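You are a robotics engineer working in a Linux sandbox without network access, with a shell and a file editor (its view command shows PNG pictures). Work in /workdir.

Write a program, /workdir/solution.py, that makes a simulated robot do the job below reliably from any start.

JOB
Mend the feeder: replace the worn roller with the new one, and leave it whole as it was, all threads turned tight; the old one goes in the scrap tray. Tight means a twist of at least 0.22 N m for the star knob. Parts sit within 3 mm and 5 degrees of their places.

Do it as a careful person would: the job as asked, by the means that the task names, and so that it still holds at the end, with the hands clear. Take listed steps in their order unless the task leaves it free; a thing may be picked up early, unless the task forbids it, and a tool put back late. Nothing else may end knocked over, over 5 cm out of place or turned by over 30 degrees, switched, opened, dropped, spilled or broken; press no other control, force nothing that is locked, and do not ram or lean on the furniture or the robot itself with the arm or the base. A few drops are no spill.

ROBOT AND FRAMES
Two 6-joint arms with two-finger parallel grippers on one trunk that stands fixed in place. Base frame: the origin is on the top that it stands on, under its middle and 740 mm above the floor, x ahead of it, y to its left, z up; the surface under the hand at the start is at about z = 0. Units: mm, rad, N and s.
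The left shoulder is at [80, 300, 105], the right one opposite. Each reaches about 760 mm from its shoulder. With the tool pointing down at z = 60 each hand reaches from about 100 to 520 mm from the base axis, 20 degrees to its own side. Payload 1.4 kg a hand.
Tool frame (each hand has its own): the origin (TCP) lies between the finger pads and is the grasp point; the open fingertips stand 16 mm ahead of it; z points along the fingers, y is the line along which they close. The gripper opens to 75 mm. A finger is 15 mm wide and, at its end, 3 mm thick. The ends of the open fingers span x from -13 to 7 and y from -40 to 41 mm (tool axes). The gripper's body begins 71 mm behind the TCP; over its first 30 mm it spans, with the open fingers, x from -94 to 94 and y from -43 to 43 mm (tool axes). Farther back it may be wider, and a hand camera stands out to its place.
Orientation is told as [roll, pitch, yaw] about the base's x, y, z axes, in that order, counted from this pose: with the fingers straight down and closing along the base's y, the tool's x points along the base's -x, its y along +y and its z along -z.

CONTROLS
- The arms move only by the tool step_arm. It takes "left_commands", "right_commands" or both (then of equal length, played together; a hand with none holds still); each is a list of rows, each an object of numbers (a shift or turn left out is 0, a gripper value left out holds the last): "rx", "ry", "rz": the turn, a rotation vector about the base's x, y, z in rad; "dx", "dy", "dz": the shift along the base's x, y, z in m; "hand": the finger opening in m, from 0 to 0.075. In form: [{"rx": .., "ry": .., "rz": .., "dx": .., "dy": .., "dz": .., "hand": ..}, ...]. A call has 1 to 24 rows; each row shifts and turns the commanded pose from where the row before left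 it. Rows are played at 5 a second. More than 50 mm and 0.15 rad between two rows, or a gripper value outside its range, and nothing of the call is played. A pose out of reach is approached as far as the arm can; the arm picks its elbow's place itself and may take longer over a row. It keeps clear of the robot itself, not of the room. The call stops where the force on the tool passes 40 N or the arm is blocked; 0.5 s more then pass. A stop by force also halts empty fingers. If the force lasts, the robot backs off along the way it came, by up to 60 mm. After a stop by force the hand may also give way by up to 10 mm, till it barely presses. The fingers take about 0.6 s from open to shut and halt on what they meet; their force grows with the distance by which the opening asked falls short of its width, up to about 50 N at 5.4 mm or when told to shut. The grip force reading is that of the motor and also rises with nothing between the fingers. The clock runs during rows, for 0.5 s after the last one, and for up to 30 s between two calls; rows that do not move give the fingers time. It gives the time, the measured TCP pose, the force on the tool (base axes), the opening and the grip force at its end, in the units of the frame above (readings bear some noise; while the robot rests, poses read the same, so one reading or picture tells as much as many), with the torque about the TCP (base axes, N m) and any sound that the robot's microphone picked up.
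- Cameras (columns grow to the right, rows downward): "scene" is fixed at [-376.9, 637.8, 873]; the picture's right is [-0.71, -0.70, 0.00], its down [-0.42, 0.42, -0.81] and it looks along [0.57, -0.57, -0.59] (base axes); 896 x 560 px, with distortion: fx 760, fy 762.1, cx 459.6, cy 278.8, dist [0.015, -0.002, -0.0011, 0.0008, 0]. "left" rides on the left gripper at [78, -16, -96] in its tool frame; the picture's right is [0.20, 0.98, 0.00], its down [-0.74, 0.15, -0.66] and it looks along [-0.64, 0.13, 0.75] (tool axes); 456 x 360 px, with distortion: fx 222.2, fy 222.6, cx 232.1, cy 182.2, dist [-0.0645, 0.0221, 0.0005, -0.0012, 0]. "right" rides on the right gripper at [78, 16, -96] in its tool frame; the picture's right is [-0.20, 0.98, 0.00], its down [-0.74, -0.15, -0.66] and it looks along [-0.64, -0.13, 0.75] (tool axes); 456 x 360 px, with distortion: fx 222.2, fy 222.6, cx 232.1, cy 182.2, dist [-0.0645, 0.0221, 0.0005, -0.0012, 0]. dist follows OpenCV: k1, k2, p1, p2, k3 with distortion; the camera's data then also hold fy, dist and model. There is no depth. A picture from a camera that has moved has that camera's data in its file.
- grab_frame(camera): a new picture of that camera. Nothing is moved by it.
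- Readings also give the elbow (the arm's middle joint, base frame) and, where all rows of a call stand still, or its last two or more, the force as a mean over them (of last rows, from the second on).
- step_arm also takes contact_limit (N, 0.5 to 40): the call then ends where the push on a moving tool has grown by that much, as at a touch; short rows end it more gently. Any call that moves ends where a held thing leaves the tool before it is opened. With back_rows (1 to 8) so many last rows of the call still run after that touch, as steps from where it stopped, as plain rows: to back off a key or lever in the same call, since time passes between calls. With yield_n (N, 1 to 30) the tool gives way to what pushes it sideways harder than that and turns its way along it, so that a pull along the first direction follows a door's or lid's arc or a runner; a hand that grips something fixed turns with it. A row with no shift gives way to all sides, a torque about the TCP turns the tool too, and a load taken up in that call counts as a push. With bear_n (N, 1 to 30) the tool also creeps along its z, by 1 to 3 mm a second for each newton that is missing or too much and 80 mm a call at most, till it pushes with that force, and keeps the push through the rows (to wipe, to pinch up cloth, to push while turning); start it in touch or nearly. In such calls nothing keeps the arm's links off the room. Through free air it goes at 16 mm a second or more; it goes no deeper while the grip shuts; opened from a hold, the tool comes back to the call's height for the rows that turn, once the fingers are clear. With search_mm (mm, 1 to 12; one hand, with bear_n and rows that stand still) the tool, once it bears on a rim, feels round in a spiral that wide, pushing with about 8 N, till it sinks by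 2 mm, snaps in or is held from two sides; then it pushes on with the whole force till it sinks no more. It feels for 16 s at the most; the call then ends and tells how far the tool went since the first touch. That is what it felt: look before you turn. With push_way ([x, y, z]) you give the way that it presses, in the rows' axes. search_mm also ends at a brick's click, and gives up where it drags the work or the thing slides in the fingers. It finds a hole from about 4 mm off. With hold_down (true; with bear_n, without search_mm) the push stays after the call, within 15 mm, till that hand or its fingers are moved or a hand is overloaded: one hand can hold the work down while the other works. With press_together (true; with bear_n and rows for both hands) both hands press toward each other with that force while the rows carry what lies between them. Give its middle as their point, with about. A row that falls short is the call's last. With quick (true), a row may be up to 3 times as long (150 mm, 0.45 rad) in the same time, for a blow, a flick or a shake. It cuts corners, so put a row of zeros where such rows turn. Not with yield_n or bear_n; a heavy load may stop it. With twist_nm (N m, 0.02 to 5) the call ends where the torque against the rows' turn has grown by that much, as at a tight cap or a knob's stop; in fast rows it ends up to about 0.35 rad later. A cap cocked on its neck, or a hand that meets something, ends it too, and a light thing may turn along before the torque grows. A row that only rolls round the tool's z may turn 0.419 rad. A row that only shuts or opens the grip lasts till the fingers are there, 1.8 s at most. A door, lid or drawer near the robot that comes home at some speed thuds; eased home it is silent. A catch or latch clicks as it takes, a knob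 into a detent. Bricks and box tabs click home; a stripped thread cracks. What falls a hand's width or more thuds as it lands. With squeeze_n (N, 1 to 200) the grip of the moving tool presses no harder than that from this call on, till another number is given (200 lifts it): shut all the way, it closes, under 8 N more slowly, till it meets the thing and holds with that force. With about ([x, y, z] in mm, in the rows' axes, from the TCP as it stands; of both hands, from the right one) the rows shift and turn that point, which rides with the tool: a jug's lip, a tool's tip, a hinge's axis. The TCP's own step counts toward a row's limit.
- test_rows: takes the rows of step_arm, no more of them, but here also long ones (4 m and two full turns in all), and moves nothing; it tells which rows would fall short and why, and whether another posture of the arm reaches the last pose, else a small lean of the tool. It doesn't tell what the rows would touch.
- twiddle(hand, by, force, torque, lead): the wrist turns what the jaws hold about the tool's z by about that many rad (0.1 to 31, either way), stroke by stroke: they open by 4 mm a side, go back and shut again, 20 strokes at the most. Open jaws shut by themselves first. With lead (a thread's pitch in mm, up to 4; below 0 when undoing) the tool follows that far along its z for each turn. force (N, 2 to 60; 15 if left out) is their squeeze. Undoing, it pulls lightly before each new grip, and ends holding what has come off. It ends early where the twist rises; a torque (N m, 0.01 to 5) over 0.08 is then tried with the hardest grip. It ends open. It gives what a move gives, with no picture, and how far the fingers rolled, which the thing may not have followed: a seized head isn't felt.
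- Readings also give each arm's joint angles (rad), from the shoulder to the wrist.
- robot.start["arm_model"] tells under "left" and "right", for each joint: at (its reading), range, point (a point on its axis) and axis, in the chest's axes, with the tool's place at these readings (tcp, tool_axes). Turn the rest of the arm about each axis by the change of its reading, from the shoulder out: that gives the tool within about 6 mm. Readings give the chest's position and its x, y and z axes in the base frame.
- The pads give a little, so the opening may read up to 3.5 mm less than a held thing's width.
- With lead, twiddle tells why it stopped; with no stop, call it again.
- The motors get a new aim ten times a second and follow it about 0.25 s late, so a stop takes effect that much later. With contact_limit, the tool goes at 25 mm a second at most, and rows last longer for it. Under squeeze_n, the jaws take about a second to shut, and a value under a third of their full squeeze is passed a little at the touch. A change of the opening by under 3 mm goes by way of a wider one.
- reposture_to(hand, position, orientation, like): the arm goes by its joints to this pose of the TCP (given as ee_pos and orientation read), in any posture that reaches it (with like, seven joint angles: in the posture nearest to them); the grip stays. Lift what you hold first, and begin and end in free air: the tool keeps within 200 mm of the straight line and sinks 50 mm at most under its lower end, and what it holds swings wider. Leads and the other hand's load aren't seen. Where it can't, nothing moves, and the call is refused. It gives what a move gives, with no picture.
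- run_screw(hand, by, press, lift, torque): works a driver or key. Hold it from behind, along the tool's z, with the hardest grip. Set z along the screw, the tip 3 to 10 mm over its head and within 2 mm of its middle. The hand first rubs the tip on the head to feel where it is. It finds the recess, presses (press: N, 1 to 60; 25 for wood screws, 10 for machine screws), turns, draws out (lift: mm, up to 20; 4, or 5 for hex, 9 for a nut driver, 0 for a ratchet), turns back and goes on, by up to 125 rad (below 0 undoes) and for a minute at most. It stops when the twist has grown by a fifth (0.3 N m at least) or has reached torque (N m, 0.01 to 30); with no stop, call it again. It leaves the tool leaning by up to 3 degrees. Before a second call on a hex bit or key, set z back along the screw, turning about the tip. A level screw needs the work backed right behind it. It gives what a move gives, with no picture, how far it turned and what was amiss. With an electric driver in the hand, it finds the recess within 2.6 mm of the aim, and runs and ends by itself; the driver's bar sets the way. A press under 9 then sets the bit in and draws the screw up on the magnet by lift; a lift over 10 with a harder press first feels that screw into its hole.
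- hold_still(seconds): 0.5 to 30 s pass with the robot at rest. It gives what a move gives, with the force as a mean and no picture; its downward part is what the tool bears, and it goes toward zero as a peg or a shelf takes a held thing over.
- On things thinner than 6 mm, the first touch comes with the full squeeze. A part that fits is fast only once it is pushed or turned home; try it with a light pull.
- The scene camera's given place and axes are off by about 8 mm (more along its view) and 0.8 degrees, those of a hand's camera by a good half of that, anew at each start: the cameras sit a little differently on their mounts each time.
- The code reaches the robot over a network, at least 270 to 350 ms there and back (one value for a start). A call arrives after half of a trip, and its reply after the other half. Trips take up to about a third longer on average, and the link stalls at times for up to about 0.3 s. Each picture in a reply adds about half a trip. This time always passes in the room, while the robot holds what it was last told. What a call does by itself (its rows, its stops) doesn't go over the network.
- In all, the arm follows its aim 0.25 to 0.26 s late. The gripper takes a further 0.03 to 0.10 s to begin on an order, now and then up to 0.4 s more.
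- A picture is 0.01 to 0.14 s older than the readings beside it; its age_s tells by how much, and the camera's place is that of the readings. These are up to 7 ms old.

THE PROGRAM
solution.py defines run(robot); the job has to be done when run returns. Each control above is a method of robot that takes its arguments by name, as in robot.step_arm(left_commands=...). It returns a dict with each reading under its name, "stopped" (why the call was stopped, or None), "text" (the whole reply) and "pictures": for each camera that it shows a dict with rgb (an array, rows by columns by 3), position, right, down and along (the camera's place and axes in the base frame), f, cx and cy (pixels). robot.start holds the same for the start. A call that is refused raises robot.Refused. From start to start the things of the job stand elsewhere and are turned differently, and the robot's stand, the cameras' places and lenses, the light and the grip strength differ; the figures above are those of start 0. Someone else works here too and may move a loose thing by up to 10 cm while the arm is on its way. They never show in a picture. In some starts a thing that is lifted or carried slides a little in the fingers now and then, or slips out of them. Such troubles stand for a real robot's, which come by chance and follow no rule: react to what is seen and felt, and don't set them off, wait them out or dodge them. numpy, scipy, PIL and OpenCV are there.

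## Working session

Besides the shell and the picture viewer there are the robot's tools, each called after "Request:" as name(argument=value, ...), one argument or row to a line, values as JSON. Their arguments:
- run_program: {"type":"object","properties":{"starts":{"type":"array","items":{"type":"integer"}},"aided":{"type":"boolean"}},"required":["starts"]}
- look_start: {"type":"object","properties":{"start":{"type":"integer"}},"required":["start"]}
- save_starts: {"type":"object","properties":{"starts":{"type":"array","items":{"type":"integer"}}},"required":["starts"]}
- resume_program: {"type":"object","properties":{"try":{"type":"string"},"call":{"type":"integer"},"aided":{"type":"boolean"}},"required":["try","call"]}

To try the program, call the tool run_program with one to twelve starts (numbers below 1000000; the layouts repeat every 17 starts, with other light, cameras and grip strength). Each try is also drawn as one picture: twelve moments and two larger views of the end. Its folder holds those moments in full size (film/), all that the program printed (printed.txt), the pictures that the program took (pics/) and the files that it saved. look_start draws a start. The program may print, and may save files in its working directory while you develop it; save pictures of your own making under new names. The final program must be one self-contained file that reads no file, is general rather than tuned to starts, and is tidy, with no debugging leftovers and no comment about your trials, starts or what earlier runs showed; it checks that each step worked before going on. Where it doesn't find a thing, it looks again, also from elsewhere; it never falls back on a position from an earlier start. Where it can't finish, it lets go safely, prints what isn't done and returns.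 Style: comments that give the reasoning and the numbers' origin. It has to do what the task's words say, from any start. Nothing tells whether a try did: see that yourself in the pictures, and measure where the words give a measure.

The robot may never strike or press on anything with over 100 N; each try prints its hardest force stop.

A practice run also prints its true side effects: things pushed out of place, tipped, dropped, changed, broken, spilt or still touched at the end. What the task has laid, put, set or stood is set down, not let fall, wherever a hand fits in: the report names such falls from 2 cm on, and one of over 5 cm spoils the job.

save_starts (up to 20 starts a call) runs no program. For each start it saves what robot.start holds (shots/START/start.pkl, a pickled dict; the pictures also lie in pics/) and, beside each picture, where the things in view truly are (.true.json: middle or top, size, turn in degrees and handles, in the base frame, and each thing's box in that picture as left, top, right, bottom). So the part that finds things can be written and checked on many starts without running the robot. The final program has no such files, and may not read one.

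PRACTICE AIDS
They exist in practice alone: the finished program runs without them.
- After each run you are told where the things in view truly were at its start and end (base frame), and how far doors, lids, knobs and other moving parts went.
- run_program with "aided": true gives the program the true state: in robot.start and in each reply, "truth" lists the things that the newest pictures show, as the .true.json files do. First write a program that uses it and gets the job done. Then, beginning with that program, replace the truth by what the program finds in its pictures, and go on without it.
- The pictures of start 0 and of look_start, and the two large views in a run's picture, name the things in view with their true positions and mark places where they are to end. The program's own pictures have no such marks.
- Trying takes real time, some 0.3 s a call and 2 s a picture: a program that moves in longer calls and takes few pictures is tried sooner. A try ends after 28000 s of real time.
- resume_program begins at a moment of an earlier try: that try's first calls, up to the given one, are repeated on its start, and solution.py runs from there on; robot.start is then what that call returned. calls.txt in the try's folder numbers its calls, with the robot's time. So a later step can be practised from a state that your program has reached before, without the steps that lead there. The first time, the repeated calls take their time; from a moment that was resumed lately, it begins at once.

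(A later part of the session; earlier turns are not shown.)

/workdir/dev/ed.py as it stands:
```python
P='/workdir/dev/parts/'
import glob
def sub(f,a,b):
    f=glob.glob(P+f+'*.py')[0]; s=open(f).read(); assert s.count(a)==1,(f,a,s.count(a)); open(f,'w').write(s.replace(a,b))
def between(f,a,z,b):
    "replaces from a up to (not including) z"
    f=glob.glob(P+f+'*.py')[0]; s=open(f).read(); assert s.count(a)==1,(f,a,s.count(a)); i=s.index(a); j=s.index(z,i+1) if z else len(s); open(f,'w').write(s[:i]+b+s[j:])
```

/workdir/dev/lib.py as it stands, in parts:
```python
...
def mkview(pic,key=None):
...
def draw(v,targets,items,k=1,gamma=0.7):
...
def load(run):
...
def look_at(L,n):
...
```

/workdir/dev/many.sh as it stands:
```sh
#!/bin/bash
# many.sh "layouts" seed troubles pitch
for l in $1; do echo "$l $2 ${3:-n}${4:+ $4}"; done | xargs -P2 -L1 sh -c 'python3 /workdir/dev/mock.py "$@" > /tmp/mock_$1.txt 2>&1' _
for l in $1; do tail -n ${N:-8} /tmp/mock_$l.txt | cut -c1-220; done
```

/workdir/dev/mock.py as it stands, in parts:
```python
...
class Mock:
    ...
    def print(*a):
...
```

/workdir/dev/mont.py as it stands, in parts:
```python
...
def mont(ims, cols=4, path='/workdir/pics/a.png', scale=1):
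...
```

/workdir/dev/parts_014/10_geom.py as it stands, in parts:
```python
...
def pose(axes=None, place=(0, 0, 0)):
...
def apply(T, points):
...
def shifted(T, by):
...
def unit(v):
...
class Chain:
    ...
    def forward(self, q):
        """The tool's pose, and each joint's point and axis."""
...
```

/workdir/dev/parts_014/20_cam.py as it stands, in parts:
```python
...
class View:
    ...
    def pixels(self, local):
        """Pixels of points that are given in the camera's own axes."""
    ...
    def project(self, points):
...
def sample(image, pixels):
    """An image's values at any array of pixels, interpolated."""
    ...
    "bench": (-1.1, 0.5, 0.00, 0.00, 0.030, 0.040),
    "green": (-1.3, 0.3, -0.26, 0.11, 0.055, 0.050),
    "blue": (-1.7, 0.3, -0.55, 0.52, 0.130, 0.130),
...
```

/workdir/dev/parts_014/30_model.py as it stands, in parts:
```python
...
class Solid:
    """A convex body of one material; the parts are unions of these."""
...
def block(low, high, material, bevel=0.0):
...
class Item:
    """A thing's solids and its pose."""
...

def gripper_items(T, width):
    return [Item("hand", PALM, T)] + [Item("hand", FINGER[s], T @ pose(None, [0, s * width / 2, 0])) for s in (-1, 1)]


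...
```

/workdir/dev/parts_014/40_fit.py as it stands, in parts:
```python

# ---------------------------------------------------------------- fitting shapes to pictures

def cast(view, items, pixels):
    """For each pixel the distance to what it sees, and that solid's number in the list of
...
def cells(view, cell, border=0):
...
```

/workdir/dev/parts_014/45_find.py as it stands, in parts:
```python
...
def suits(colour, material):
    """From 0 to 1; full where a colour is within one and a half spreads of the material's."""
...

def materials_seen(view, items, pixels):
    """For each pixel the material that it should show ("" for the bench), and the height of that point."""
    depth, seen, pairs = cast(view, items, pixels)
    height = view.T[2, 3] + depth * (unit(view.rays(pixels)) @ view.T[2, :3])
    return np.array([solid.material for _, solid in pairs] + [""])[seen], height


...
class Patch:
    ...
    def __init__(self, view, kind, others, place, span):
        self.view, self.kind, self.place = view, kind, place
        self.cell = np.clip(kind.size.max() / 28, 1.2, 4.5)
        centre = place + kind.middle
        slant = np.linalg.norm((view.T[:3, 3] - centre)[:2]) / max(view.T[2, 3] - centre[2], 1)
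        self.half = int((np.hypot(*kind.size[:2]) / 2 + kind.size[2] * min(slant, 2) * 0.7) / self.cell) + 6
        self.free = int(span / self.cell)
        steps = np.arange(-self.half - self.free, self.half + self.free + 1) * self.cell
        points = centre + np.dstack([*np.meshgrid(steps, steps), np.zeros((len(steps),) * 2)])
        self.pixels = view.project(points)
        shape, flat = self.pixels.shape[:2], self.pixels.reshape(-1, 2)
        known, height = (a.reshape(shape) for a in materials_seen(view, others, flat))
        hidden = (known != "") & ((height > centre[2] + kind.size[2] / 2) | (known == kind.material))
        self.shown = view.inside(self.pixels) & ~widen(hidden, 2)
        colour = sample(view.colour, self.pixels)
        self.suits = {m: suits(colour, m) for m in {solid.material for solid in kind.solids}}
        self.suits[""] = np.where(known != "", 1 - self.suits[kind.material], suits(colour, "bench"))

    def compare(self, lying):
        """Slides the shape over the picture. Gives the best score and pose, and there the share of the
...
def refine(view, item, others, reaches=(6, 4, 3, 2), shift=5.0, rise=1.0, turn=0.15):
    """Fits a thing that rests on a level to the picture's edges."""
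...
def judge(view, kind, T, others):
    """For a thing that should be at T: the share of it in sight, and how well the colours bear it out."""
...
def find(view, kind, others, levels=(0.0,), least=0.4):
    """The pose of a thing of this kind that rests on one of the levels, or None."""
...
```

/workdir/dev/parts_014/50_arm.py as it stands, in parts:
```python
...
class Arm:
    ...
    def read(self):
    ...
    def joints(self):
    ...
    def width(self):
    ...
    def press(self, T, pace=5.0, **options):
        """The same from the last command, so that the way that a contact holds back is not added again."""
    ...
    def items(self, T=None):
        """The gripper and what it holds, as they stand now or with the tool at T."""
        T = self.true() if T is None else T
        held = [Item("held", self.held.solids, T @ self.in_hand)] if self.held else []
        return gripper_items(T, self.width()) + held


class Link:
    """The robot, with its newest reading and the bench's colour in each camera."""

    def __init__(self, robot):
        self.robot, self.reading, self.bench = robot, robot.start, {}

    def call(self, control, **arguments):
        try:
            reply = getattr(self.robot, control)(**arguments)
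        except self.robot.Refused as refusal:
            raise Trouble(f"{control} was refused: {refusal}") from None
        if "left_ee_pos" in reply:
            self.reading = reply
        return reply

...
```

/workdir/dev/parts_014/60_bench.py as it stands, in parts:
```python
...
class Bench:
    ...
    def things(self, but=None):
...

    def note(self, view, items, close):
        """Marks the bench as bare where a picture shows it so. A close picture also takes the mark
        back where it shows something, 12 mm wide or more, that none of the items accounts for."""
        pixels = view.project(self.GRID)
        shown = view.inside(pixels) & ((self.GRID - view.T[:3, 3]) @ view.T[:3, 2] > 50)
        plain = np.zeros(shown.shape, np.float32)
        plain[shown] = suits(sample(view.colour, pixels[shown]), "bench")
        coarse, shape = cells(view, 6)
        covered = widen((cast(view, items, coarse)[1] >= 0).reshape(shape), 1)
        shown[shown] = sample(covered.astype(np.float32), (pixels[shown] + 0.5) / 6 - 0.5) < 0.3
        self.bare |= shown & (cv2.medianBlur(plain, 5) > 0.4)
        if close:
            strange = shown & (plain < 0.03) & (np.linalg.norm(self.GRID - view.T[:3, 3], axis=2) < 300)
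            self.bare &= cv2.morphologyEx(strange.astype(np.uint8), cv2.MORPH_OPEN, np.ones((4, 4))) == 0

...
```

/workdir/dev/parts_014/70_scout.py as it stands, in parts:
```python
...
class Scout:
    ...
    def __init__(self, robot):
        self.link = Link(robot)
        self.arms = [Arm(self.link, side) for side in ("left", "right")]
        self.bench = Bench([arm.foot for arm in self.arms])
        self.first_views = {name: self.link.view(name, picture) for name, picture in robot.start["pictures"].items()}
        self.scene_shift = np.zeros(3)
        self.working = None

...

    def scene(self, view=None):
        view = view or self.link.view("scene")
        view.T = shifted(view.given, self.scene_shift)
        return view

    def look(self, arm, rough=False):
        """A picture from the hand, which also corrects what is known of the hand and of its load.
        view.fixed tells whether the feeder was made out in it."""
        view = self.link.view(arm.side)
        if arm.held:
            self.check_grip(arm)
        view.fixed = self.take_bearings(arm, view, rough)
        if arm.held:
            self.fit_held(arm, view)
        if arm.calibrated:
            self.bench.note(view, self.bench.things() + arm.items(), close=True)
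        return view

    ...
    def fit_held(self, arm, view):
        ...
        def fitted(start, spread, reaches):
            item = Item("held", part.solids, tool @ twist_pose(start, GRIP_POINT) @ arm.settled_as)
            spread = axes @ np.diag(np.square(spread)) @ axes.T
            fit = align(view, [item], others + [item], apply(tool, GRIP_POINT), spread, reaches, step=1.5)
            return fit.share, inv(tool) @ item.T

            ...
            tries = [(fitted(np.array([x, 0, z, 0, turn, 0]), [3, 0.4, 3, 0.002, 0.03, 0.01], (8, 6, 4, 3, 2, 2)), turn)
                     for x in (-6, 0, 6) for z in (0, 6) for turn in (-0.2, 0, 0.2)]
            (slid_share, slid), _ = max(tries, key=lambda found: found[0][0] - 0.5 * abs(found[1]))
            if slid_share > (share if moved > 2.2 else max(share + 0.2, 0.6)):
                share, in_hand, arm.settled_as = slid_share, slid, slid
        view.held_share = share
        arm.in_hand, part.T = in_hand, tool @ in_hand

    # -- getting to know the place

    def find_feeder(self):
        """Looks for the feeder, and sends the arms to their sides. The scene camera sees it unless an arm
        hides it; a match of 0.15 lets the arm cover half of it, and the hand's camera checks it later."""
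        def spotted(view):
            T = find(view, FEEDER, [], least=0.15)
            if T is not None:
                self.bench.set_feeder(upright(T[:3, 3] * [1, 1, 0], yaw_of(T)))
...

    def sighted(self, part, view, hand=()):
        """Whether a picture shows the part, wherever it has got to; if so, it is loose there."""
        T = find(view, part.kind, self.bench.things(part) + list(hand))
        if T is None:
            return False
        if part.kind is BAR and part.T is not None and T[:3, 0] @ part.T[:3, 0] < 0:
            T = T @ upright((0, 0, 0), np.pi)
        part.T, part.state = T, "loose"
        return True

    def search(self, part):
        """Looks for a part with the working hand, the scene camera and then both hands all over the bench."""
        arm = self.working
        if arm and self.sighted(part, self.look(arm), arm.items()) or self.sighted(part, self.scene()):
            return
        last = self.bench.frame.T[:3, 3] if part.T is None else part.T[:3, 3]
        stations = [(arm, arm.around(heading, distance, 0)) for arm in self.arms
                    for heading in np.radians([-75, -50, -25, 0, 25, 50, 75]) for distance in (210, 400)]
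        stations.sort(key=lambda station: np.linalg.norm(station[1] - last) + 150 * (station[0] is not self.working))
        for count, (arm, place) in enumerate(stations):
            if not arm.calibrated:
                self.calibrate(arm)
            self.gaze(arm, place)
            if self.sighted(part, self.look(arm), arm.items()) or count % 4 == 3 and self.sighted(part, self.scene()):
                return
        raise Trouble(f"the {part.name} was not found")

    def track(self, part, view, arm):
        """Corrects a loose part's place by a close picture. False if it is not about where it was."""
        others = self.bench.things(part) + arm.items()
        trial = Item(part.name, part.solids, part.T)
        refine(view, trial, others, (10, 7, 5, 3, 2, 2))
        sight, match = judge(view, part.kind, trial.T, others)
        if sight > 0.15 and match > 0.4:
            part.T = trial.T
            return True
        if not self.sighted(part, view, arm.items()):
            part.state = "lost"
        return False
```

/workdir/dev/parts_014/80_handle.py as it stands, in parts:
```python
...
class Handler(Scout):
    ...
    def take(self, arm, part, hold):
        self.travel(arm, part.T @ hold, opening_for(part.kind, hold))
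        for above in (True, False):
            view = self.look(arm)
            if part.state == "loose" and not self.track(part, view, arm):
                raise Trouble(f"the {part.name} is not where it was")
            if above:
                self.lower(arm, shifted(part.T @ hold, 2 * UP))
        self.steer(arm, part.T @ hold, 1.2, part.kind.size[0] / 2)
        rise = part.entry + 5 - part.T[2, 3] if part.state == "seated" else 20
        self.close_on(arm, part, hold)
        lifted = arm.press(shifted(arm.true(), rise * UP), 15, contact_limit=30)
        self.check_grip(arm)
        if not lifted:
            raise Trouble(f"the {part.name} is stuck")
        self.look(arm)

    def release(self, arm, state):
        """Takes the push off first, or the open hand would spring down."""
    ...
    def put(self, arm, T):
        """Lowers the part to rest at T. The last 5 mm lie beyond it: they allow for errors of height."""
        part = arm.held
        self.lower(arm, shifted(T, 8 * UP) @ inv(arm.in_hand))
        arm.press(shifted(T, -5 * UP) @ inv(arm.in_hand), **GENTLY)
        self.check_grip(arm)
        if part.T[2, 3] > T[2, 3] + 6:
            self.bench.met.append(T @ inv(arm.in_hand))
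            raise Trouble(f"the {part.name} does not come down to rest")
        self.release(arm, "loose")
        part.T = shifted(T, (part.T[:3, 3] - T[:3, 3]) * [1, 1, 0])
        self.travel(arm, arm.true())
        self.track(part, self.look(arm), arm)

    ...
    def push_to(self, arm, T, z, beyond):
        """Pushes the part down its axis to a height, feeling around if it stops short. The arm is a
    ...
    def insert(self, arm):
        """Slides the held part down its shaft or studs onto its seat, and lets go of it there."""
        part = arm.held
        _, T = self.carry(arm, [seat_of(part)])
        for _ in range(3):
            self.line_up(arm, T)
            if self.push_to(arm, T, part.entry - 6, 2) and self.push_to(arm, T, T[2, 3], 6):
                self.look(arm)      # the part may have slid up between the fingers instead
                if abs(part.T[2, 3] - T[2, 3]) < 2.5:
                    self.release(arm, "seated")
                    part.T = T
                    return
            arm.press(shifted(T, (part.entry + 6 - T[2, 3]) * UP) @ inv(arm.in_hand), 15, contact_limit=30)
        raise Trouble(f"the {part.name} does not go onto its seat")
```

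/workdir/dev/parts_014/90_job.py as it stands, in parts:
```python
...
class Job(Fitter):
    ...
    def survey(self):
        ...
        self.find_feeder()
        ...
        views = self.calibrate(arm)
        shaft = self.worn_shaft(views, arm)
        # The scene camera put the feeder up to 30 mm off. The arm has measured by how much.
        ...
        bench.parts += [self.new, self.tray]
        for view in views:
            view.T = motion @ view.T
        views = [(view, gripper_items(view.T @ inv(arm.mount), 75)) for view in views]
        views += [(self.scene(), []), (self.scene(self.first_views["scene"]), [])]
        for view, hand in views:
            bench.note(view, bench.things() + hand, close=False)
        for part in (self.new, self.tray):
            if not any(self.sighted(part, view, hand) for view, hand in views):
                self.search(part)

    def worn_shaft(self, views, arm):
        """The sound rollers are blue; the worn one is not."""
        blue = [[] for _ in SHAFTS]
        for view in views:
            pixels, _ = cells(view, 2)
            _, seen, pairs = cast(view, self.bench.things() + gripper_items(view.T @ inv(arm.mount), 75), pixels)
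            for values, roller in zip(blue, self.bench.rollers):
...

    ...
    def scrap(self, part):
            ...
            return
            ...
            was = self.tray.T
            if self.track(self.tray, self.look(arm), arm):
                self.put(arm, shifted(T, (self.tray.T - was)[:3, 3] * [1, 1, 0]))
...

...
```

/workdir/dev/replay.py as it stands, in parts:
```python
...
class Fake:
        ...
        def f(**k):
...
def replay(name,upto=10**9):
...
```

```bash
cd /workdir; ls runs/014_start22 | head -30; ls runs/014_start22/film; grep -v "look\|STATE" runs/014_start22/trace.txt | head -60; cat dev/t_refit.py dev/replay.py dev/spy.py dev/mont.py
```

```text
calls.txt
film
film.png
first.pkl
log.pkl
pics
printed.txt
solution.py
state_115.pkl
state_133.pkl
state_149.pkl
state_16.pkl
state_169.pkl
state_187.pkl
state_211.pkl
state_47.pkl
state_95.pkl
trace.txt
00_0s.png
01_22s.png
02_44s.png
03_68s.png
04_92s.png
05_119s.png
06_163s.png
07_210s.png
08_270s.png
09_340s.png
10_427s.png
11_503s.png
31 #15    calibrate left -> _  1.6s
31 #16    sighted new roller _ _ -> True  
31 #16    sighted scrap tray _ _ -> False  
31 #16    sighted scrap tray _ _ -> False  
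31 #16    sighted scrap tray _ _ -> True  
31 #16    winder left knob -> W(left,0,90)  
38 #20    sight_knob W(left,0,90) -> 97.29  
106 #33    pulls_off -> False  
114 #36    pulls_off -> False  
121 #38    pulls_off -> True  
127 #40    carry left _ -> (_,<[270.0, 165.0, 0.0] y-75 t0>)  
137 #47    track left knob _ left -> True  
137 #47    put left <[270.0, 165.0, 0.0] y-75 t0> -> None  
137 #47 done: take off the left knob
163 #59    calibrate right -> _  
163 #59    winder right knob -> W(right,0.17,60)  
163 #59    winder right knob -> W(right,0.17,60)  
168 #63    sight_knob W(right,0.17,60) -> 96.90  
256 #84    pulls_off -> False  
262 #86    pulls_off -> True  
267 #88    carry right _ -> (_,<[270.0, -60.0, 0.0] y75 t0>)  
276 #95    track right knob _ right -> True  
276 #95    put right <[270.0, -60.0, 0.0] y75 t0> -> None  
276 #95 done: take off the right knob
276 #95    plan bar _ _ None -> (left,<[2.2, -0.0, 21.8] y180 t10>)  
299 #107    take left bar <[2.2, -0.0, 21.8] y180 t10> -> None  
303 #108    carry left _ -> (_,<[195.0, 75.0, 0.0] y90 t0>)  
312 #115    track bar _ left -> True  
312 #115    put left <[195.0, 75.0, 0.0] y90 t0> -> None  
312 #115 done: take off the bar
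312 #115    plan collar _ _ None -> (left,<[0.0, 0.0, 20.0] y30 t0>)  
327 #125    take left collar <[0.0, 0.0, 20.0] y30 t0> -> None  
333 #126    carry left _ -> (_,<[270.0, 60.0, 0.0] y-105 t0>)  
342 #133    track collar _ left -> True  
342 #133    put left <[270.0, 60.0, 0.0] y-105 t0> -> None  
342 #133 done: take off the collar
342 #133    plan worn roller _ _ None -> (left,<[0.0, 0.0, 37.0] y75 t0>)  
359 #141    take left worn roller <[0.0, 0.0, 37.0] y75 t0> -> None  
364 #142    carry left _ -> (_,<[207.6, -172.4, 3.5] y-60 t0>)  
364 #143    track scrap tray _ left -> True  
373 #149    track worn roller _ left -> True  
373 #149    put left <[208.2, -168.5, 3.5] y-60 t0> -> None  
373 #149 done: put the worn roller in the scrap tray
373 #149    plan new roller _ _ None -> (left,<[0.0, 0.0, 37.0] y-0 t0>)  
381 #152    track new roller _ left -> True  
384 #154    track new roller _ left -> True  
390 #159    take left new roller <[0.0, 0.0, 37.0] y-0 t0> -> None  
395 #160    carry left _ -> (_,<[371.8, 49.5, 22.0] y75 t0>)  
398 #164    line_up left <[371.8, 49.5, 22.0] y75 t0> -> None  
400 #165    push_to left <[371.8, 49.5, 22.0] y75 t0> 89.00 2 -> True  
404 #166    push_to left <[371.8, 49.5, 22.0] y75 t0> 22.00 6 -> True  
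407 #169    insert left -> None  
407 #169 done: put on the new roller
407 #169    plan collar _ _ None -> (left,<[0.0, 0.0, 20.0] y30 t0>)  
413 #171    track collar _ left -> True  
417 #173    track collar _ left -> True  
422 #177    take left collar <[0.0, 0.0, 20.0] y30 t0> -> None  
427 #178    carry left _ -> (_,<[371.8, 49.5, 64.0] y-15 t0>)  
429 #182    line_up left <[371.8, 49.5, 64.0] y-15 t0> -> None  
432 #183    push_to left <[371.8, 49.5, 64.0] y-15 t0> 89.00 2 -> True  
# re-runs fit_held on logged looks, against the truth
exec(open('/workdir/dev/lib.py').read())
TN={'KNOB':'star knob','BAR':'bridge bar','COLLAR':'brass collar','WORN':'worn roller','ROLLER':'new roller','TRAY':'scrap tray'}
E={}
for run in sys.argv[1:]:
    L=load(run); lay=int(run.split('start')[1])%17; F=upright([*LAY[lay][0],0]); was=None
    for e in [e for e in L if e['what']=='look']:
        if not e['held']: was=None; continue
        _,v,items,hand=look_at(L,e['n']); nm,k,st,T=[p for p in e['parts'] if p[2]=='held'][0]; kind=globals()[k]
        t=thing(e['truth'],TN[k],apply(T,kind.middle)); c=apply(e['frame']@inv(F),t['centre'])
        if was is None:
            class A: pass
            a=A(); a.held=Part(nm,kind); ih=e['in_hand'].copy(); R=rotvec(ih[:3,:3]@TOOL_DOWN)
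            ih[:3,3]+=apply(inv(e['tool']),c)-apply(ih,kind.middle)+np.random.default_rng(e['n']).normal(size=3)*[.7,0,.5]; a.settled_as=ih; was=1
        a.true=lambda:e['tool']; a.width=lambda:e['width']
        class B: things=lambda s:[i for i in items if i.name!='held']
        s=Scout.__new__(Scout); s.bench=B(); s0=a.settled_as; s.fit_held(a,v)
        err=apply(a.held.T,kind.middle)-c; E.setdefault(k,[]).append(err@e['tool'][:3,:3])
        if s0 is not a.settled_as or np.abs(err).max()>1.6: print(run,e['n'],nm,'slid' if s0 is not a.settled_as else '',err,round(v.held_share,2))
for k,x in E.items(): print(k,len(x),np.mean(x,0),np.std(x,0))
# feeds a run's logged replies to the program; job=replay(run, n) stops before call n+1
exec(open('/workdir/dev/lib.py').read())
class Over(BaseException): pass
class Fake:
    class Refused(Exception): pass
    def __init__(s,L,upto): s.start=L[0]['start']; s.calls=[e for e in L if e['what']=='call']; s.n=0; s.upto=min(upto,len(s.calls))
    def __getattr__(s,name):
        def f(**k):
            if s.n>=s.upto: raise Over
            e=s.calls[s.n]; s.n+=1
            if e['name']!=name: print('DIVERGED at',s.n); raise Over
            return e['reply']
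        return f
def replay(name,upto=10**9):
    global L,fake
    L=load(name); fake=Fake(L,upto); box=[]; init=Job.__init__
    def keep(self,r): init(self,r); box.append(self)
    Job.__init__=keep
    try: run(fake)
    except Over: pass
    Job.__init__=init
    return box[0]
# development only: traces the job's steps
import functools
def _brief(x):
    if isinstance(x,Arm): return x.side
    if isinstance(x,Item): return x.name
    if isinstance(x,np.ndarray) and x.shape==(4,4): return f'<{x[:3,3].round(1).tolist()} y{np.degrees(yaw_of(x)):.0f} t{np.degrees(min(tilt_of(x),np.pi-tilt_of(x))):.0f}>'
    if isinstance(x,Winder): return f'W({x.arm.side},{x.lean},{np.degrees(x.half):.0f})'
    if isinstance(x,(tuple,)): return '('+','.join(_brief(y) for y in x)+')'
    if isinstance(x,(float,np.floating)): return f'{x:.2f}'
    if isinstance(x,(int,bool,str,np.bool_)) or x is None: return str(x)
    if isinstance(x,np.ndarray) and x.size<7: return str(x.round(1))
    return '_'
def _trace(cls,name,extra=None):
    f=getattr(cls,name)
    @functools.wraps(f)
    def g(self,*a,**k):
        t=time.process_time(); r=f(self,*a,**k)
        print('  ',name,*[_brief(x) for x in a],'->',_brief(r),extra(self,r,*a) if extra else '','%.1fs'%(time.process_time()-t) if time.process_time()-t>1.5 else '')
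        return r
    setattr(cls,name,g)
for c,ns in ((Scout,'calibrate search sighted track'),(Handler,'plan take put insert push_to line_up feel_around carry'),(Fitter,'winder sight_knob start_thread'),(Winder,'pulls_off wring')):
    for n in ns.split(): _trace(c,n)
import numpy as np, cv2
def mont(ims, cols=4, path='/workdir/pics/a.png', scale=1):
    ims=[cv2.resize(i,None,fx=scale,fy=scale,interpolation=cv2.INTER_CUBIC) if scale!=1 else i for i in ims]
    H=max(i.shape[0] for i in ims); W=max(i.shape[1] for i in ims)
    ims=[np.pad(i,((0,H-i.shape[0]),(0,W-i.shape[1]),(0,0))) for i in ims]
    while len(ims)%cols: ims.append(ims[0]*0)
    cv2.imwrite(path,np.vstack([np.hstack(ims[k:k+cols]) for k in range(0,len(ims),cols)])[...,::-1])
```

View /workdir/start0/pics/000_scene.png

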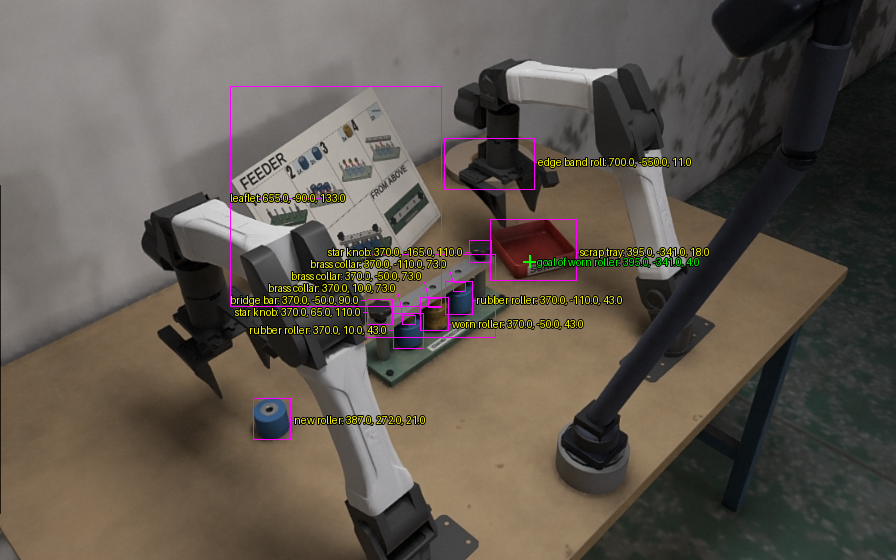

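```bash
cd /workdir; cat > /tmp/e1.py <<'EOF'
exec(open('/workdir/dev/ed.py').read())
# 1: insert
between('80','            if self.push_to(arm, T, part.entry - 6, 2) and','            arm.press(shifted(T, (part.entry + 6',
'''            if self.push_to(arm, T, part.entry - 6, 2) and self.push_to(arm, T, T[2, 3], 6):
                self.release(arm, "seated")
                part.T = T
                return
''')
# 3: the robot's own parts
sub('30','''def gripper_items(T, width):''','''# An arm's foot plate, and the corners of a ball as thick as its joints.
FOOT_PLATE = [block([-30, -102, 0], [46, 102, 4], "black")]
BALL = 45 * unit(np.vstack([np.eye(3), -np.eye(3), np.array(list(np.ndindex(2, 2, 2))) - 0.5]))


def gripper_items(T, width):''')
sub('50','''        return gripper_items(T, self.width()) + held
''','''        return gripper_items(T, self.width()) + held

    def links(self):
        """The arm from its foot to its wrist, for what it hides or could be taken for."""
        ends = np.vstack([self.foot, self.chain.forward(self.joints())[1][1:]])
        limbs = [Solid(np.vstack([a + BALL, b + BALL]), "black") for a, b in zip(ends, ends[1:])]
        return [Item("arm", limbs, np.eye(4)), Item("arm", FOOT_PLATE, pose(None, self.foot))]
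''')
EOF
python3 /tmp/e1.py
cat > /tmp/t.py <<'EOF'
exec(open('/workdir/dev/replay.py').read())
L=load('014_start22')
print([ (e['n'],e['held']) for e in L if e['what']=='look'][-30:])
st=L[0]['start']
class K: reading=st
for h in('left','right'):
    a=Arm(K,h); print(a.chain.points,a.foot)
EOF
python3 /tmp/t.py; sed -n 60,200p runs/014_start22/trace.txt | tail -75 | cut -c1-170
```

```text
[(117, None), (119, None), (125, 'collar'), (127, 'collar'), (133, None), (135, None), (137, None), (141, 'worn roller'), (143, 'worn roller'), (149, None), (152, None), (154, None), (159, 'new roller'), (161, 'new roller'), (164, 'new roller'), (167, 'new roller'), (171, None), (173, None), (177, 'collar'), (179, 'collar'), (182, 'collar'), (185, 'collar'), (189, None), (191, None), (197, 'bar'), (199, 'bar'), (204, 'bar'), (209, 'bar'), (215, None), (217, None)]
[[ 59.9 299.9  64.2]
 [ 79.9 299.7 105.1]
 [194.1 298.7 343.2]
 [445.  296.5 368.4]
 [483.3 296.2 293.7]
 [443.1 296.3 259.1]] [ 59.9 299.9   0. ]
[[  59.9 -300.1   64.2]
 [  79.9 -300.   105.1]
 [ 196.1 -299.3  342.2]
 [ 447.1 -297.7  367.1]
 [ 485.2 -297.5  292.4]
 [ 445.  -297.6  257.8]] [  59.9 -300.1    0. ]
395 #160    carry left _ -> (_,<[371.8, 49.5, 22.0] y75 t0>)  
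395 #161      look left fixed 0.97/247 moved [ 0.5  0.8 -0.1] [0.  0.1 0. ] held 0.85 [-0.1   0.25 -0.41  0.05 -0.14 -0.02]
398 #164      look left fixed 0.96/268 moved [-0.6 -0.6 -0.3] [ 0.  -0.  -0.1] held 0.87 [-0.05  0.23 -0.44  0.06 -0.06 -0.01]
398 #164    line_up left <[371.8, 49.5, 22.0] y75 t0> -> None  
400 #165    push_to left <[371.8, 49.5, 22.0] y75 t0> 89.00 2 -> True  
404 #166    push_to left <[371.8, 49.5, 22.0] y75 t0> 22.00 6 -> True  
404 #167      look left fixed 0.95/402 moved [-0.3 -0.   0.6] [-0.1 -0.  -0. ] held 0.95 [-0.01  0.25 -0.45  0.06 -0.12 -0.01]
407 #169    insert left -> None  
407 #169 done: put on the new roller
407 #169   STATE 6 call 169
407 #169    plan collar _ _ None -> (left,<[0.0, 0.0, 20.0] y30 t0>)  
413 #171      look left fixed 0.93/403 moved [ 0.  -0.9 -0.2] [ 0.  -0.   0.1]
413 #171    track collar _ left -> True  
417 #173      look left fixed 0.88/300 moved [0.1 0.1 0. ] [-0.  -0.2  0. ]
417 #173    track collar _ left -> True  
422 #177      look left fixed 0.85/359 moved [ 0.  -0.4 -0.4] [ 0.  -0.1 -0.1] held 1.00 [ 0.25  0.26 -0.14 -0.    0.01  0.  ]
422 #177    take left collar <[0.0, 0.0, 20.0] y30 t0> -> None  
427 #178    carry left _ -> (_,<[371.8, 49.5, 64.0] y-15 t0>)  
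427 #179      look left fixed 0.95/633 moved [-1.1 -0.8  0.2] [ 0.   0.1 -0.3] held 0.96 [ 0.16  0.13 -0.05  0.   -0.01 -0.  ]
429 #182      look left fixed 0.93/629 moved [0.1 0.1 0.1] [ 0.  -0.1  0.1] held 1.00 [ 0.14  0.15 -0.02 -0.   -0.01 -0.  ]
429 #182    line_up left <[371.8, 49.5, 64.0] y-15 t0> -> None  
432 #183    push_to left <[371.8, 49.5, 64.0] y-15 t0> 89.00 2 -> True  
434 #184    push_to left <[371.8, 49.5, 64.0] y-15 t0> 64.00 6 -> True  
434 #185      look left fixed 0.90/642 moved [-0.1 -0.2 -0.1] [ 0.   0.1 -0.1] held 0.78 [ 0.17  0.09  0.04 -0.   -0.   -0.  ]
437 #187    insert left -> None  
437 #187 done: put on the collar
437 #187   STATE 7 call 187
437 #187    plan bar _ _ None -> (left,<[2.2, -0.0, 21.8] y180 t10>)  
442 #189      look left fixed 0.86/265 moved [ 0.3  0.5 -0.2] [ 0.  -0.1  0.1]
442 #189    track bar _ left -> True  
445 #191      look left fixed 0.84/168 moved [-0.2 -0.1  0.3] [-0.  -0.1  0.1]
445 #191    track bar _ left -> True  
453 #197      look left fixed 0.84/193 moved [-1.  -0.8 -0.6] [ 0.1  0.1 -0.2] held 0.98 [ 0.38  0.26 -0.   -0.    0.23 -0.21]
453 #197    take left bar <[2.2, -0.0, 21.8] y180 t10> -> None  
457 #198    carry left _ -> (_,<[371.8, 49.5, 83.0] y90 t0>)  
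457 #199      look left fixed 0.93/120 moved [-0.8  0.1  0.2] [0.  0.1 0. ] held 0.76 [ 0.34  0.25  0.06 -0.    0.22 -0.21]
462 #204      look left fixed 0.97/133 moved [ 0.5  0.5 -0.2] [ 0.1 -0.1  0.1] held 0.79 [ 0.37  0.26  0.02 -0.    0.24 -0.21]
462 #204    line_up left <[371.8, 49.5, 83.0] y90 t0> -> None  
470 #206    feel_around left <[371.8, 49.5, 99.5] y90 t0> -> None  
471 #207    push_to left <[371.8, 49.5, 83.0] y90 t0> 101.50 2 -> True  
473 #208    push_to left <[371.8, 49.5, 83.0] y90 t0> 83.00 6 -> True  
473 #209      look left fixed 0.97/224 moved [ 0.3  0.5 -0.2] [0.1 0.2 0. ] held 0.98 [ 0.42  0.27 -0.11 -0.    1.08  0.03]
476 #211    insert left -> None  
476 #211 done: put on the bar
476 #211   STATE 8 call 211
476 #211    winder right knob -> W(right,0.17,60)  
476 #211    plan right knob _ _ _ -> (right,<[-1.7, 0.0, 23.9] y-0 t10>)  
490 #215      look right fixed 0.68/227 moved [ 0.2 -0.1 -0.1] [ 0.  -0.1 -0. ]
490 #215    track right knob _ right -> True  
493 #217      look right fixed 0.58/140 moved [ 0.8 -0.  -0. ] [ 0.1 -0.1 -0.1]
493 #217    sighted right knob _ _ -> True  
493 #217    track right knob _ right -> False  
493 #217 the right knob is not where it was
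493 #217    winder right knob -> W(right,0.26,60)  
493 #217    plan right knob _ _ -> None  
493 #217    plan right knob _ _ -> None  
493 #217 no hand can get hold of the right knob
493 #217    winder right knob -> W(right,0.26,60)  
493 #217    plan right knob _ _ -> None  
493 #217    plan right knob _ _ -> None  
493 #217 no hand can get hold of the right knob
493 #217    winder right knob -> W(right,0.26,60)  
493 #217    plan right knob _ _ -> None  
493 #217    plan right knob _ _ -> None  
493 #217 no hand can get hold of the right knob
493 #217    winder right knob -> W(right,0.26,60)  
493 #217    plan right knob _ _ -> None  
493 #217    plan right knob _ _ -> None  
493 #217 no hand can get hold of the right knob
493 #217    winder right knob -> W(right,0.26,60)  
493 #217    plan right knob _ _ -> None  
493 #217    plan right knob _ _ -> None  
493 #217 no hand can get hold of the right knob
493 #217 giving up, as no hand can get hold of the right knob; not done: put on the right knob, put on the left knob
503 #219 END real 1653 cpu 33
```

```bash
cd /workdir; cat > /tmp/e1.py <<'EOF'
exec(open('/workdir/dev/ed.py').read())
sub('20','''    "green": (''','''    "shade": (-2.2, -0.5, 0.02, -0.04, 0.050, 0.070),
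    "green": (''')
sub('45','''def materials_seen(''','''def suits_bench(colour):
    return np.maximum(suits(colour, "bench"), suits(colour, "shade"))


def materials_seen(''')
sub('45','suits(colour, "bench"))\n\n    def compare','suits_bench(colour))\n\n    def compare')
sub('60','suits(sample(view.colour, pixels[shown]), "bench")','suits_bench(sample(view.colour, pixels[shown]))')
between('60','    def note(self, view, items, close):','        pixels = view.project(self.GRID)','''    def note(self, view, close):
        """Marks the bench as bare where a picture shows it so. A close picture also takes the mark
        back where it shows something, 12 mm wide or more, that no known thing accounts for."""
''')
sub('60','cast(view, items, coarse)','cast(view, self.things() + view.robot, coarse)')
sub('70','''        self.scene_shift = np.zeros(3)
''','''        self.first_views["scene"].robot = self.own_parts()
        self.scene_shift = np.zeros(3)
''')
between('70','    def scene(self','    def look(','''    def own_parts(self):
        return [item for arm in self.arms for item in arm.items() + arm.links()]

    def scene(self):
        view = self.link.view("scene")
        view.T, view.robot = shifted(view.given, self.scene_shift), self.own_parts()
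        return view

''')
sub('70','''        if arm.calibrated:
            self.bench.note(view, self.bench.things() + arm.items(), close=True)
''','''        view.robot = self.own_parts()
        if arm.calibrated:
            self.bench.note(view, close=True)
''')
between('70','    def sighted(','        if T is None:','''    def sighted(self, part, view):
        """Whether a picture shows the part, wherever it has got to; if so, it is loose there."""
        T = find(view, part.kind, self.bench.things(part) + view.robot)
''')
sub('70','if arm and self.sighted(part, self.look(arm), arm.items()) or','if arm and self.sighted(part, self.look(arm)) or')
sub('70','if self.sighted(part, self.look(arm), arm.items()) or count','if self.sighted(part, self.look(arm)) or count')
sub('70','def track(self, part, view, arm):','def track(self, part, view):')
sub('70','''self.bench.things(part) + arm.items()
        trial''','''self.bench.things(part) + view.robot
        trial''')
sub('70','self.sighted(part, view, arm.items())','self.sighted(part, view)')
sub('80','self.track(part, view, arm)','self.track(part, view)')
sub('80','self.track(part, self.look(arm), arm)','self.track(part, self.look(arm))')
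sub('90','self.track(self.tray, self.look(arm), arm)','self.track(self.tray, self.look(arm))')
between('90','''        for view in views:
            view.T = motion''','    def worn_shaft','''        for view in views:
            view.T = motion @ view.T
            for item in view.robot:
                item.T = motion @ item.T
        self.first_views["scene"].T = shifted(self.first_views["scene"].given, self.scene_shift)
        views += [self.scene(), self.first_views["scene"]]
        for view in views:
            bench.note(view, close=False)
        for part in (self.new, self.tray):
            if not any(self.sighted(part, view) for view in views):
                self.search(part)

''')
sub('90','def worn_shaft(self, views, arm):','def worn_shaft(self, views):')
sub('90','self.worn_shaft(views, arm)','self.worn_shaft(views)')
sub('90','self.bench.things() + gripper_items(view.T @ inv(arm.mount), 75), pixels)','self.bench.things() + view.robot, pixels)')
# 2: fit_held
between('70','            return fit.share, inv(tool) @ item.T','    # -- getting to know','''            return fit, inv(tool) @ item.T

        # The distance from the camera shows only in the outline's size, which glints falsify by 1 %. So
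        # the part is kept near where it was, unless the picture plainly says that it has slid.
        fit, in_hand = fitted(np.zeros(6), [0.8, 0.4, 0.45, 0.002, 0.008, 0.01], (6, 4, 3, 2, 2))
        moved = np.linalg.norm(apply(in_hand, part.kind.middle) - apply(arm.settled_as, part.kind.middle))
        if fit.share < 0.6 or moved > 2.2:
            tries = [(fitted(np.array([x, 0, z, 0, turn, 0]), [3, 0.4, 3, 0.002, 0.03, 0.01], (8, 6, 4, 3, 2, 2)), turn)
                     for x in (-6, 0, 6) for z in (0, 6) for turn in (-0.2, 0, 0.2)]
            (slid_fit, slid), _ = max(tries, key=lambda found: found[0][0].count * (1 - abs(found[1])))
            if slid_fit.count >= (fit.count if moved > 2.2 else 1.3 * fit.count + 6) and slid_fit.share > 0.55:
                fit, in_hand, arm.settled_as = slid_fit, slid, slid
        view.held_share = fit.share
        arm.in_hand, part.T = in_hand, tool @ in_hand

''')
EOF
python3 /tmp/e1.py
cat > /tmp/t.py <<'EOF'
exec(open('/workdir/dev/replay.py').read())
# tracks of all real runs with the new rim / robot parts
for run in ['013_start0','013_start1','013_start3','013_start6','014_start19','014_start21','014_start22','014_start24']:
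    L=load(run); st=L[0]['start']; out=[]
    tr=[l.split() for l in open(f'/workdir/runs/{run}/trace.txt') if ' track ' in l]
    for t in tr:
        n=int(t[1][1:]); name=' '.join(t[3:t.index('_')])
        e,v,items,hand=look_at(L,n); rep=[c for c in L if c['what']=='call' and c['n']<=n and 'left_ee_pos' in c['reply']][-1]['reply']
        class K: reading=st
        arms=[Arm(K,h) for h in('left','right')]; K.reading=rep
        rob=hand+[i for a in arms for i in a.links()]
        nm,k,s,T=[p for p in e['parts'] if p[0]==name][0]; kind=globals()[k]
        others=[i for i in items if i.name!=name]+rob
        trial=Item(name,kind.solids,T); f=refine(v,trial,others,(10,7,5,3,2,2)); si,m=judge(v,kind,trial.T,others)
        out.append('%s %.2f/%.2f/%.2f'%(k[:3],si,m,f.share))
        if run=='014_start22' and n==217:
            print('find',find(v,kind,others))
            px,shape=cells(v,1); seen=cast(v,rob,px)[1].reshape(shape)>=0; a=draw(v,[trial],others+[trial]); b=a.copy(); b[seen]=b[seen]//2+[100,0,0]; ims=[a,b]
    print(run,' | '.join(out))
v=mkview(st['pictures']['scene']); K.reading=st; rob=[i for a in arms for i in a.links()+a.items()]
px,shape=cells(v,1); seen=cast(v,rob,px)[1].reshape(shape)>=0; b=v.rgb.copy(); b[seen]=b[seen]//2+[100,0,0]
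mont([np.hstack(ims),b],1)
EOF
python3 /tmp/t.py; python3 dev/t_refit.py 013_start0 013_start1 013_start3 013_start6 014_start19 014_start21 014_start22 014_start24
```

```text
013_start0 KNO 1.00/0.89/0.70
013_start1 KNO 1.00/0.90/0.83 | KNO 1.00/0.88/0.52 | BAR 0.48/0.98/1.00
013_start3 KNO 1.00/0.96/0.76 | KNO 1.00/0.91/0.86 | BAR 0.56/0.97/1.00 | COL 0.00/0.00/0.00 | TRA 0.55/0.98/0.92 | WOR 1.00/0.76/0.93 | ROL 1.00/0.89/0.94 | ROL 1.00/0.91/0.92 | COL 0.00/0.00/0.00 | COL 0.00/0.00/0.00 | BAR 0.52/0.97/1.00 | BAR 0.34/0.98/1.00 | KNO 1.00/0.92/0.85 | KNO 1.00/0.88/0.69 | KNO 1.00/0.94/0.93 | KNO 1.00/0.95/0.70
013_start6 KNO 1.00/0.90/0.78 | KNO 1.00/0.89/0.78 | BAR 0.52/0.74/1.00 | COL 0.12/0.76/1.00 | TRA 0.48/0.93/0.90 | WOR 1.00/0.72/0.93 | ROL 1.00/0.89/0.95 | ROL 1.00/0.92/0.94 | COL 0.00/0.00/0.00 | COL 0.00/0.00/0.00 | BAR 0.50/0.73/1.00 | BAR 0.28/0.59/0.96 | KNO 1.00/0.90/0.84 | KNO 1.00/0.86/0.57 | KNO 1.00/0.90/0.80 | KNO 1.00/0.82/0.55 | KNO 1.00/0.87/0.69 | KNO 1.00/0.91/0.88 | KNO 1.00/0.86/0.63
014_start19 KNO 1.00/0.94/0.86 | KNO 1.00/0.92/0.83 | BAR 0.59/0.98/1.00 | COL 0.05/0.00/0.00 | TRA 0.55/0.98/0.93 | WOR 1.00/0.74/0.91 | ROL 1.00/0.90/0.93 | ROL 1.00/0.92/0.94 | COL 0.00/0.00/0.00 | COL 0.00/0.00/0.00 | COL 0.02/0.00/0.00 | COL 0.00/0.00/0.00 | COL 0.00/0.00/0.00 | BAR 0.59/0.98/1.00 | BAR 0.32/0.98/1.00 | KNO 1.00/0.93/0.84 | KNO 1.00/0.87/0.67 | KNO 1.00/0.93/0.90 | KNO 1.00/0.89/0.70
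014_start21 KNO 1.00/0.93/0.77 | KNO 1.00/0.91/0.72 | BAR 0.45/0.97/1.00 | COL 0.00/0.00/0.00 | TRA 0.52/0.94/0.93 | WOR 1.00/0.73/0.92 | ROL 1.00/0.89/0.94 | ROL 1.00/0.90/0.96 | COL 0.00/0.00/0.00 | COL 0.00/0.00/0.00 | COL 0.12/0.21/1.00 | COL 0.00/0.00/0.00 | COL 0.00/0.00/0.00 | COL 0.00/0.00/0.00 | COL 0.00/0.00/0.00 | COL 0.00/0.00/0.00 | BAR 0.45/0.97/1.00 | BAR 0.35/0.97/0.97 | KNO 1.00/0.92/0.86 | KNO 1.00/0.85/0.65 | KNO 1.00/0.92/0.97 | KNO 1.00/0.90/0.62
find [[ -0.8   -0.26   0.53 265.54]
 [  0.59  -0.35   0.72 -72.93]
 [  0.     0.9    0.44   9.33]
 [  0.     0.     0.     1.  ]]
014_start22 KNO 1.00/0.88/0.64 | KNO 1.00/0.84/0.63 | BAR 0.53/0.85/1.00 | COL 0.00/0.00/0.00 | TRA 0.53/0.88/0.93 | WOR 1.00/0.70/0.84 | ROL 1.00/0.90/0.96 | ROL 1.00/0.92/0.96 | COL 0.00/0.00/0.00 | COL 0.00/0.00/0.00 | BAR 0.50/0.88/1.00 | BAR 0.28/0.65/1.00 | KNO 1.00/0.83/0.64 | KNO 0.99/0.80/0.51
014_start24 KNO 1.00/0.89/0.69 | KNO 1.00/0.84/0.65 | BAR 0.46/0.69/1.00 | COL 0.00/0.00/0.00 | TRA 0.46/0.88/0.79 | WOR 1.00/0.67/0.90 | ROL 1.00/0.90/0.97 | ROL 1.00/0.89/0.99 | COL 0.00/0.00/0.00 | COL 0.00/0.00/0.00 | BAR 0.37/0.67/1.00 | BAR 0.25/0.60/0.94 | KNO 1.00/0.82/0.63 | KNO 1.00/0.80/0.66 | KNO 1.00/0.89/0.67 | KNO 1.00/0.84/0.67
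013_start1 104 bar  [ 0.59  0.5  -1.7 ] 0.78
013_start6 146 new roller  [ 0.27 -1.62  0.14] 0.92
013_start6 202 bar  [-0.04 -0.5   1.88] 0.76
013_start6 231 right knob  [ 2.03 -0.12 -1.14] 0.75
014_start19 86 bar slid [0.23 0.39 2.26] 0.92
014_start19 164 collar slid [-3.24 -0.35  3.27] 1.0
014_start19 166 collar  [-1.71 -0.7   2.83] 0.83
014_start19 168 collar  [-1.49 -0.22  3.1 ] 0.89
014_start19 171 collar  [-3.18 -0.58  3.34] 1.0
014_start19 173 collar  [-1.76 -0.3   2.75] 0.84
014_start19 176 collar  [-1.9  -0.27  2.72] 0.9
014_start19 178 collar  [-2.01 -0.21  2.99] 0.9
014_start19 181 collar  [-3.1  -0.47  3.29] 1.0
014_start19 184 collar  [-0.64 -1.77  3.53] 0.73
014_start19 207 collar slid [-3.14 -0.29  3.01] 1.0
014_start21 159 collar slid [-0.09 -0.74 -0.79] 0.94
014_start21 198 collar slid [-3.12  0.14  3.82] 0.95
014_start21 201 collar slid [-0.13 -0.25 -0.61] 0.98
014_start21 222 collar slid [-2.72  0.31  3.06] 0.97
014_start21 245 bar slid [ 0.21 -0.42  0.55] 1.0
014_start21 260 right knob  [ 1.73 -0.18 -0.63] 0.69
014_start24 267 left knob  [ 1.61 -0.09 -0.36] 0.69
KNOB 84 [-0.28 -0.21  0.09] [0.65 0.43 0.52]
BAR 41 [-0.    0.03 -0.3 ] [0.49 0.4  0.84]
COLLAR 66 [ 0.51 -0.08 -0.72] [1.03 0.37 1.27]
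WORN 12 [0.1  0.05 0.04] [0.5  0.26 0.51]
ROLLER 24 [0.03 0.01 0.02] [0.34 0.43 0.47]
```

View /workdir/pics/a.png

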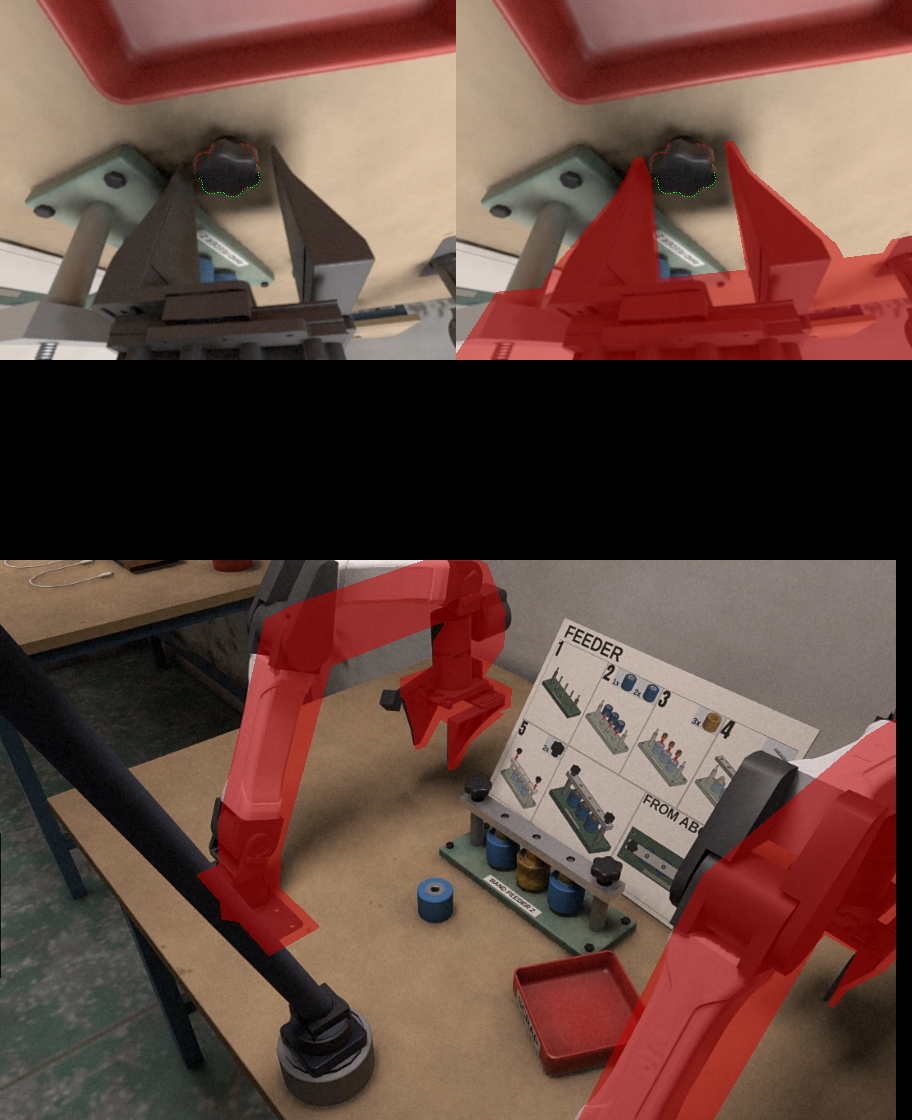

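```bash
cd /workdir; cat > /tmp/e1.py <<'EOF'
exec(open('/workdir/dev/ed.py').read())
between('50','        ends = np.vstack([self.foot','        return [Item("arm", limbs','''        _, joints, axes = self.chain.forward(self.joints())
        bend = unit(np.cross(axes[2], joints[3] - joints[2]))
        ends = np.vstack([self.foot, joints[1:3], joints[2] + 60 * bend * np.sign(bend[2]), joints[3:]])      # the forearm is cranked
        limbs = [Solid(np.vstack([a + BALL, b + BALL]), "black") for a, b in zip(ends, ends[1:])]
''')
EOF
python3 /tmp/e1.py
cat > /tmp/t.py <<'EOF'
exec(open('/workdir/dev/lib.py').read())
ims=[]
for k in (3,5):
    st=pickle.load(open(f'/workdir/shots/{k}/start.pkl','rb'))
    class K: reading=st
    arms=[Arm(K,h) for h in('left','right')]
    v=mkview(st['pictures']['scene']); rob=[i for a in arms for i in a.links()+a.items()]
    px,shape=cells(v,1); seen=cast(v,rob,px)[1].reshape(shape)>=0; b=v.rgb.copy(); b[seen]=b[seen]//2+[100,0,0]; ims.append(b)
mont(ims,2,scale=0.7)
EOF
python3 /tmp/t.py; dev/many.sh "5 3" 2 n
```

```text
341 the new roller is not where it was
RESULT ['5', '2', 'n'] ('OK', [np.float64(0.43), np.float64(0.43)]) sim 652 calls 270 pics 68 cpu 41 (mock 23)
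RESULT ['3', '2', 'n'] ('OK', [np.float64(0.43), np.float64(0.43)]) sim 608 calls 253 pics 62 cpu 35 (mock 21)
```

View /workdir/pics/a.png

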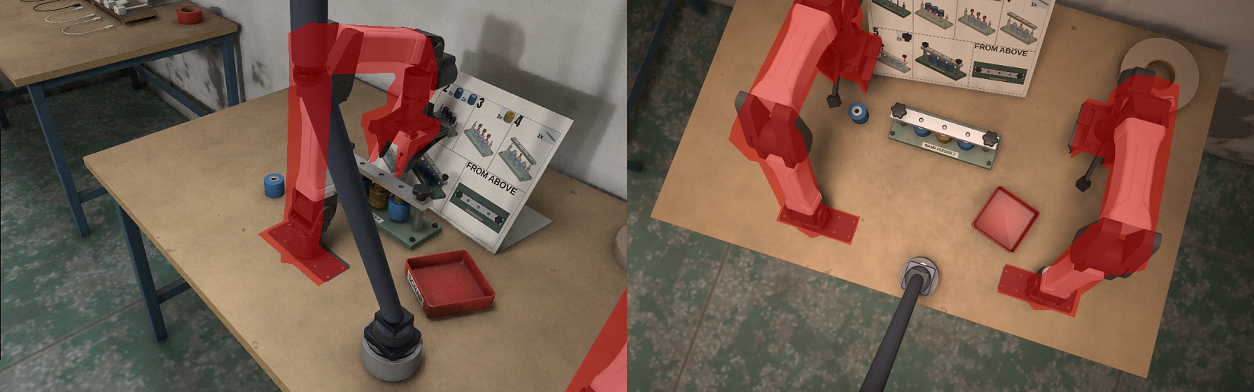

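```bash
cd /workdir; V=1 python3 dev/mock.py 5 2 n > /tmp/m5.txt; grep -n -B6 -A8 "not where" /tmp/m5.txt | cut -c1-200; head -12 /tmp/m5.txt
```

```text
41-333    track worn roller _ -> True  
42-333    put left <[206.3, -168.5, 4.0] y-60 t0> -> None  
43-333 done: put the worn roller in the scrap tray
44-333    plan new roller _ _ -> (left,<[0.0, 9.2, 36.2] y90 t45>)  
45-341    sighted new roller _ -> True  
46-341    track new roller _ -> False  
47:341 the new roller is not where it was
48-341    plan new roller _ _ None -> (left,<[0.0, 0.0, 37.0] y-0 t0>)  
49-345    track new roller _ -> True  
50-348    track new roller _ -> True  
51-353    take left new roller <[0.0, 0.0, 37.0] y-0 t0> -> None  
52-356    carry left _ -> (_,<[370.5, 48.2, 22.0] y75 t0>)  
53-359    line_up left <[370.5, 48.2, 22.0] y75 t0> -> None  
54-360    push_to left <[370.5, 48.2, 22.0] y75 t0> 89.00 2 -> True  
55-364    push_to left <[370.5, 48.2, 22.0] y75 t0> 22.00 6 -> True  
30    calibrate left -> _  2.6s
30    sighted new roller _ -> True  
30    sighted scrap tray _ -> False  
30    sighted scrap tray _ -> False  
30    sighted scrap tray _ -> True  
30    winder left knob -> W(left,0,90)  
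35    sight_knob W(left,0,90) -> 97.06  
102    pulls_off -> False  
108    pulls_off -> True  
114    carry left _ -> (_,<[270.0, 165.0, 0.0] y-90 t0>)  
124    track left knob _ -> True  
124    put left <[270.0, 165.0, 0.0] y-90 t0> -> None  
```

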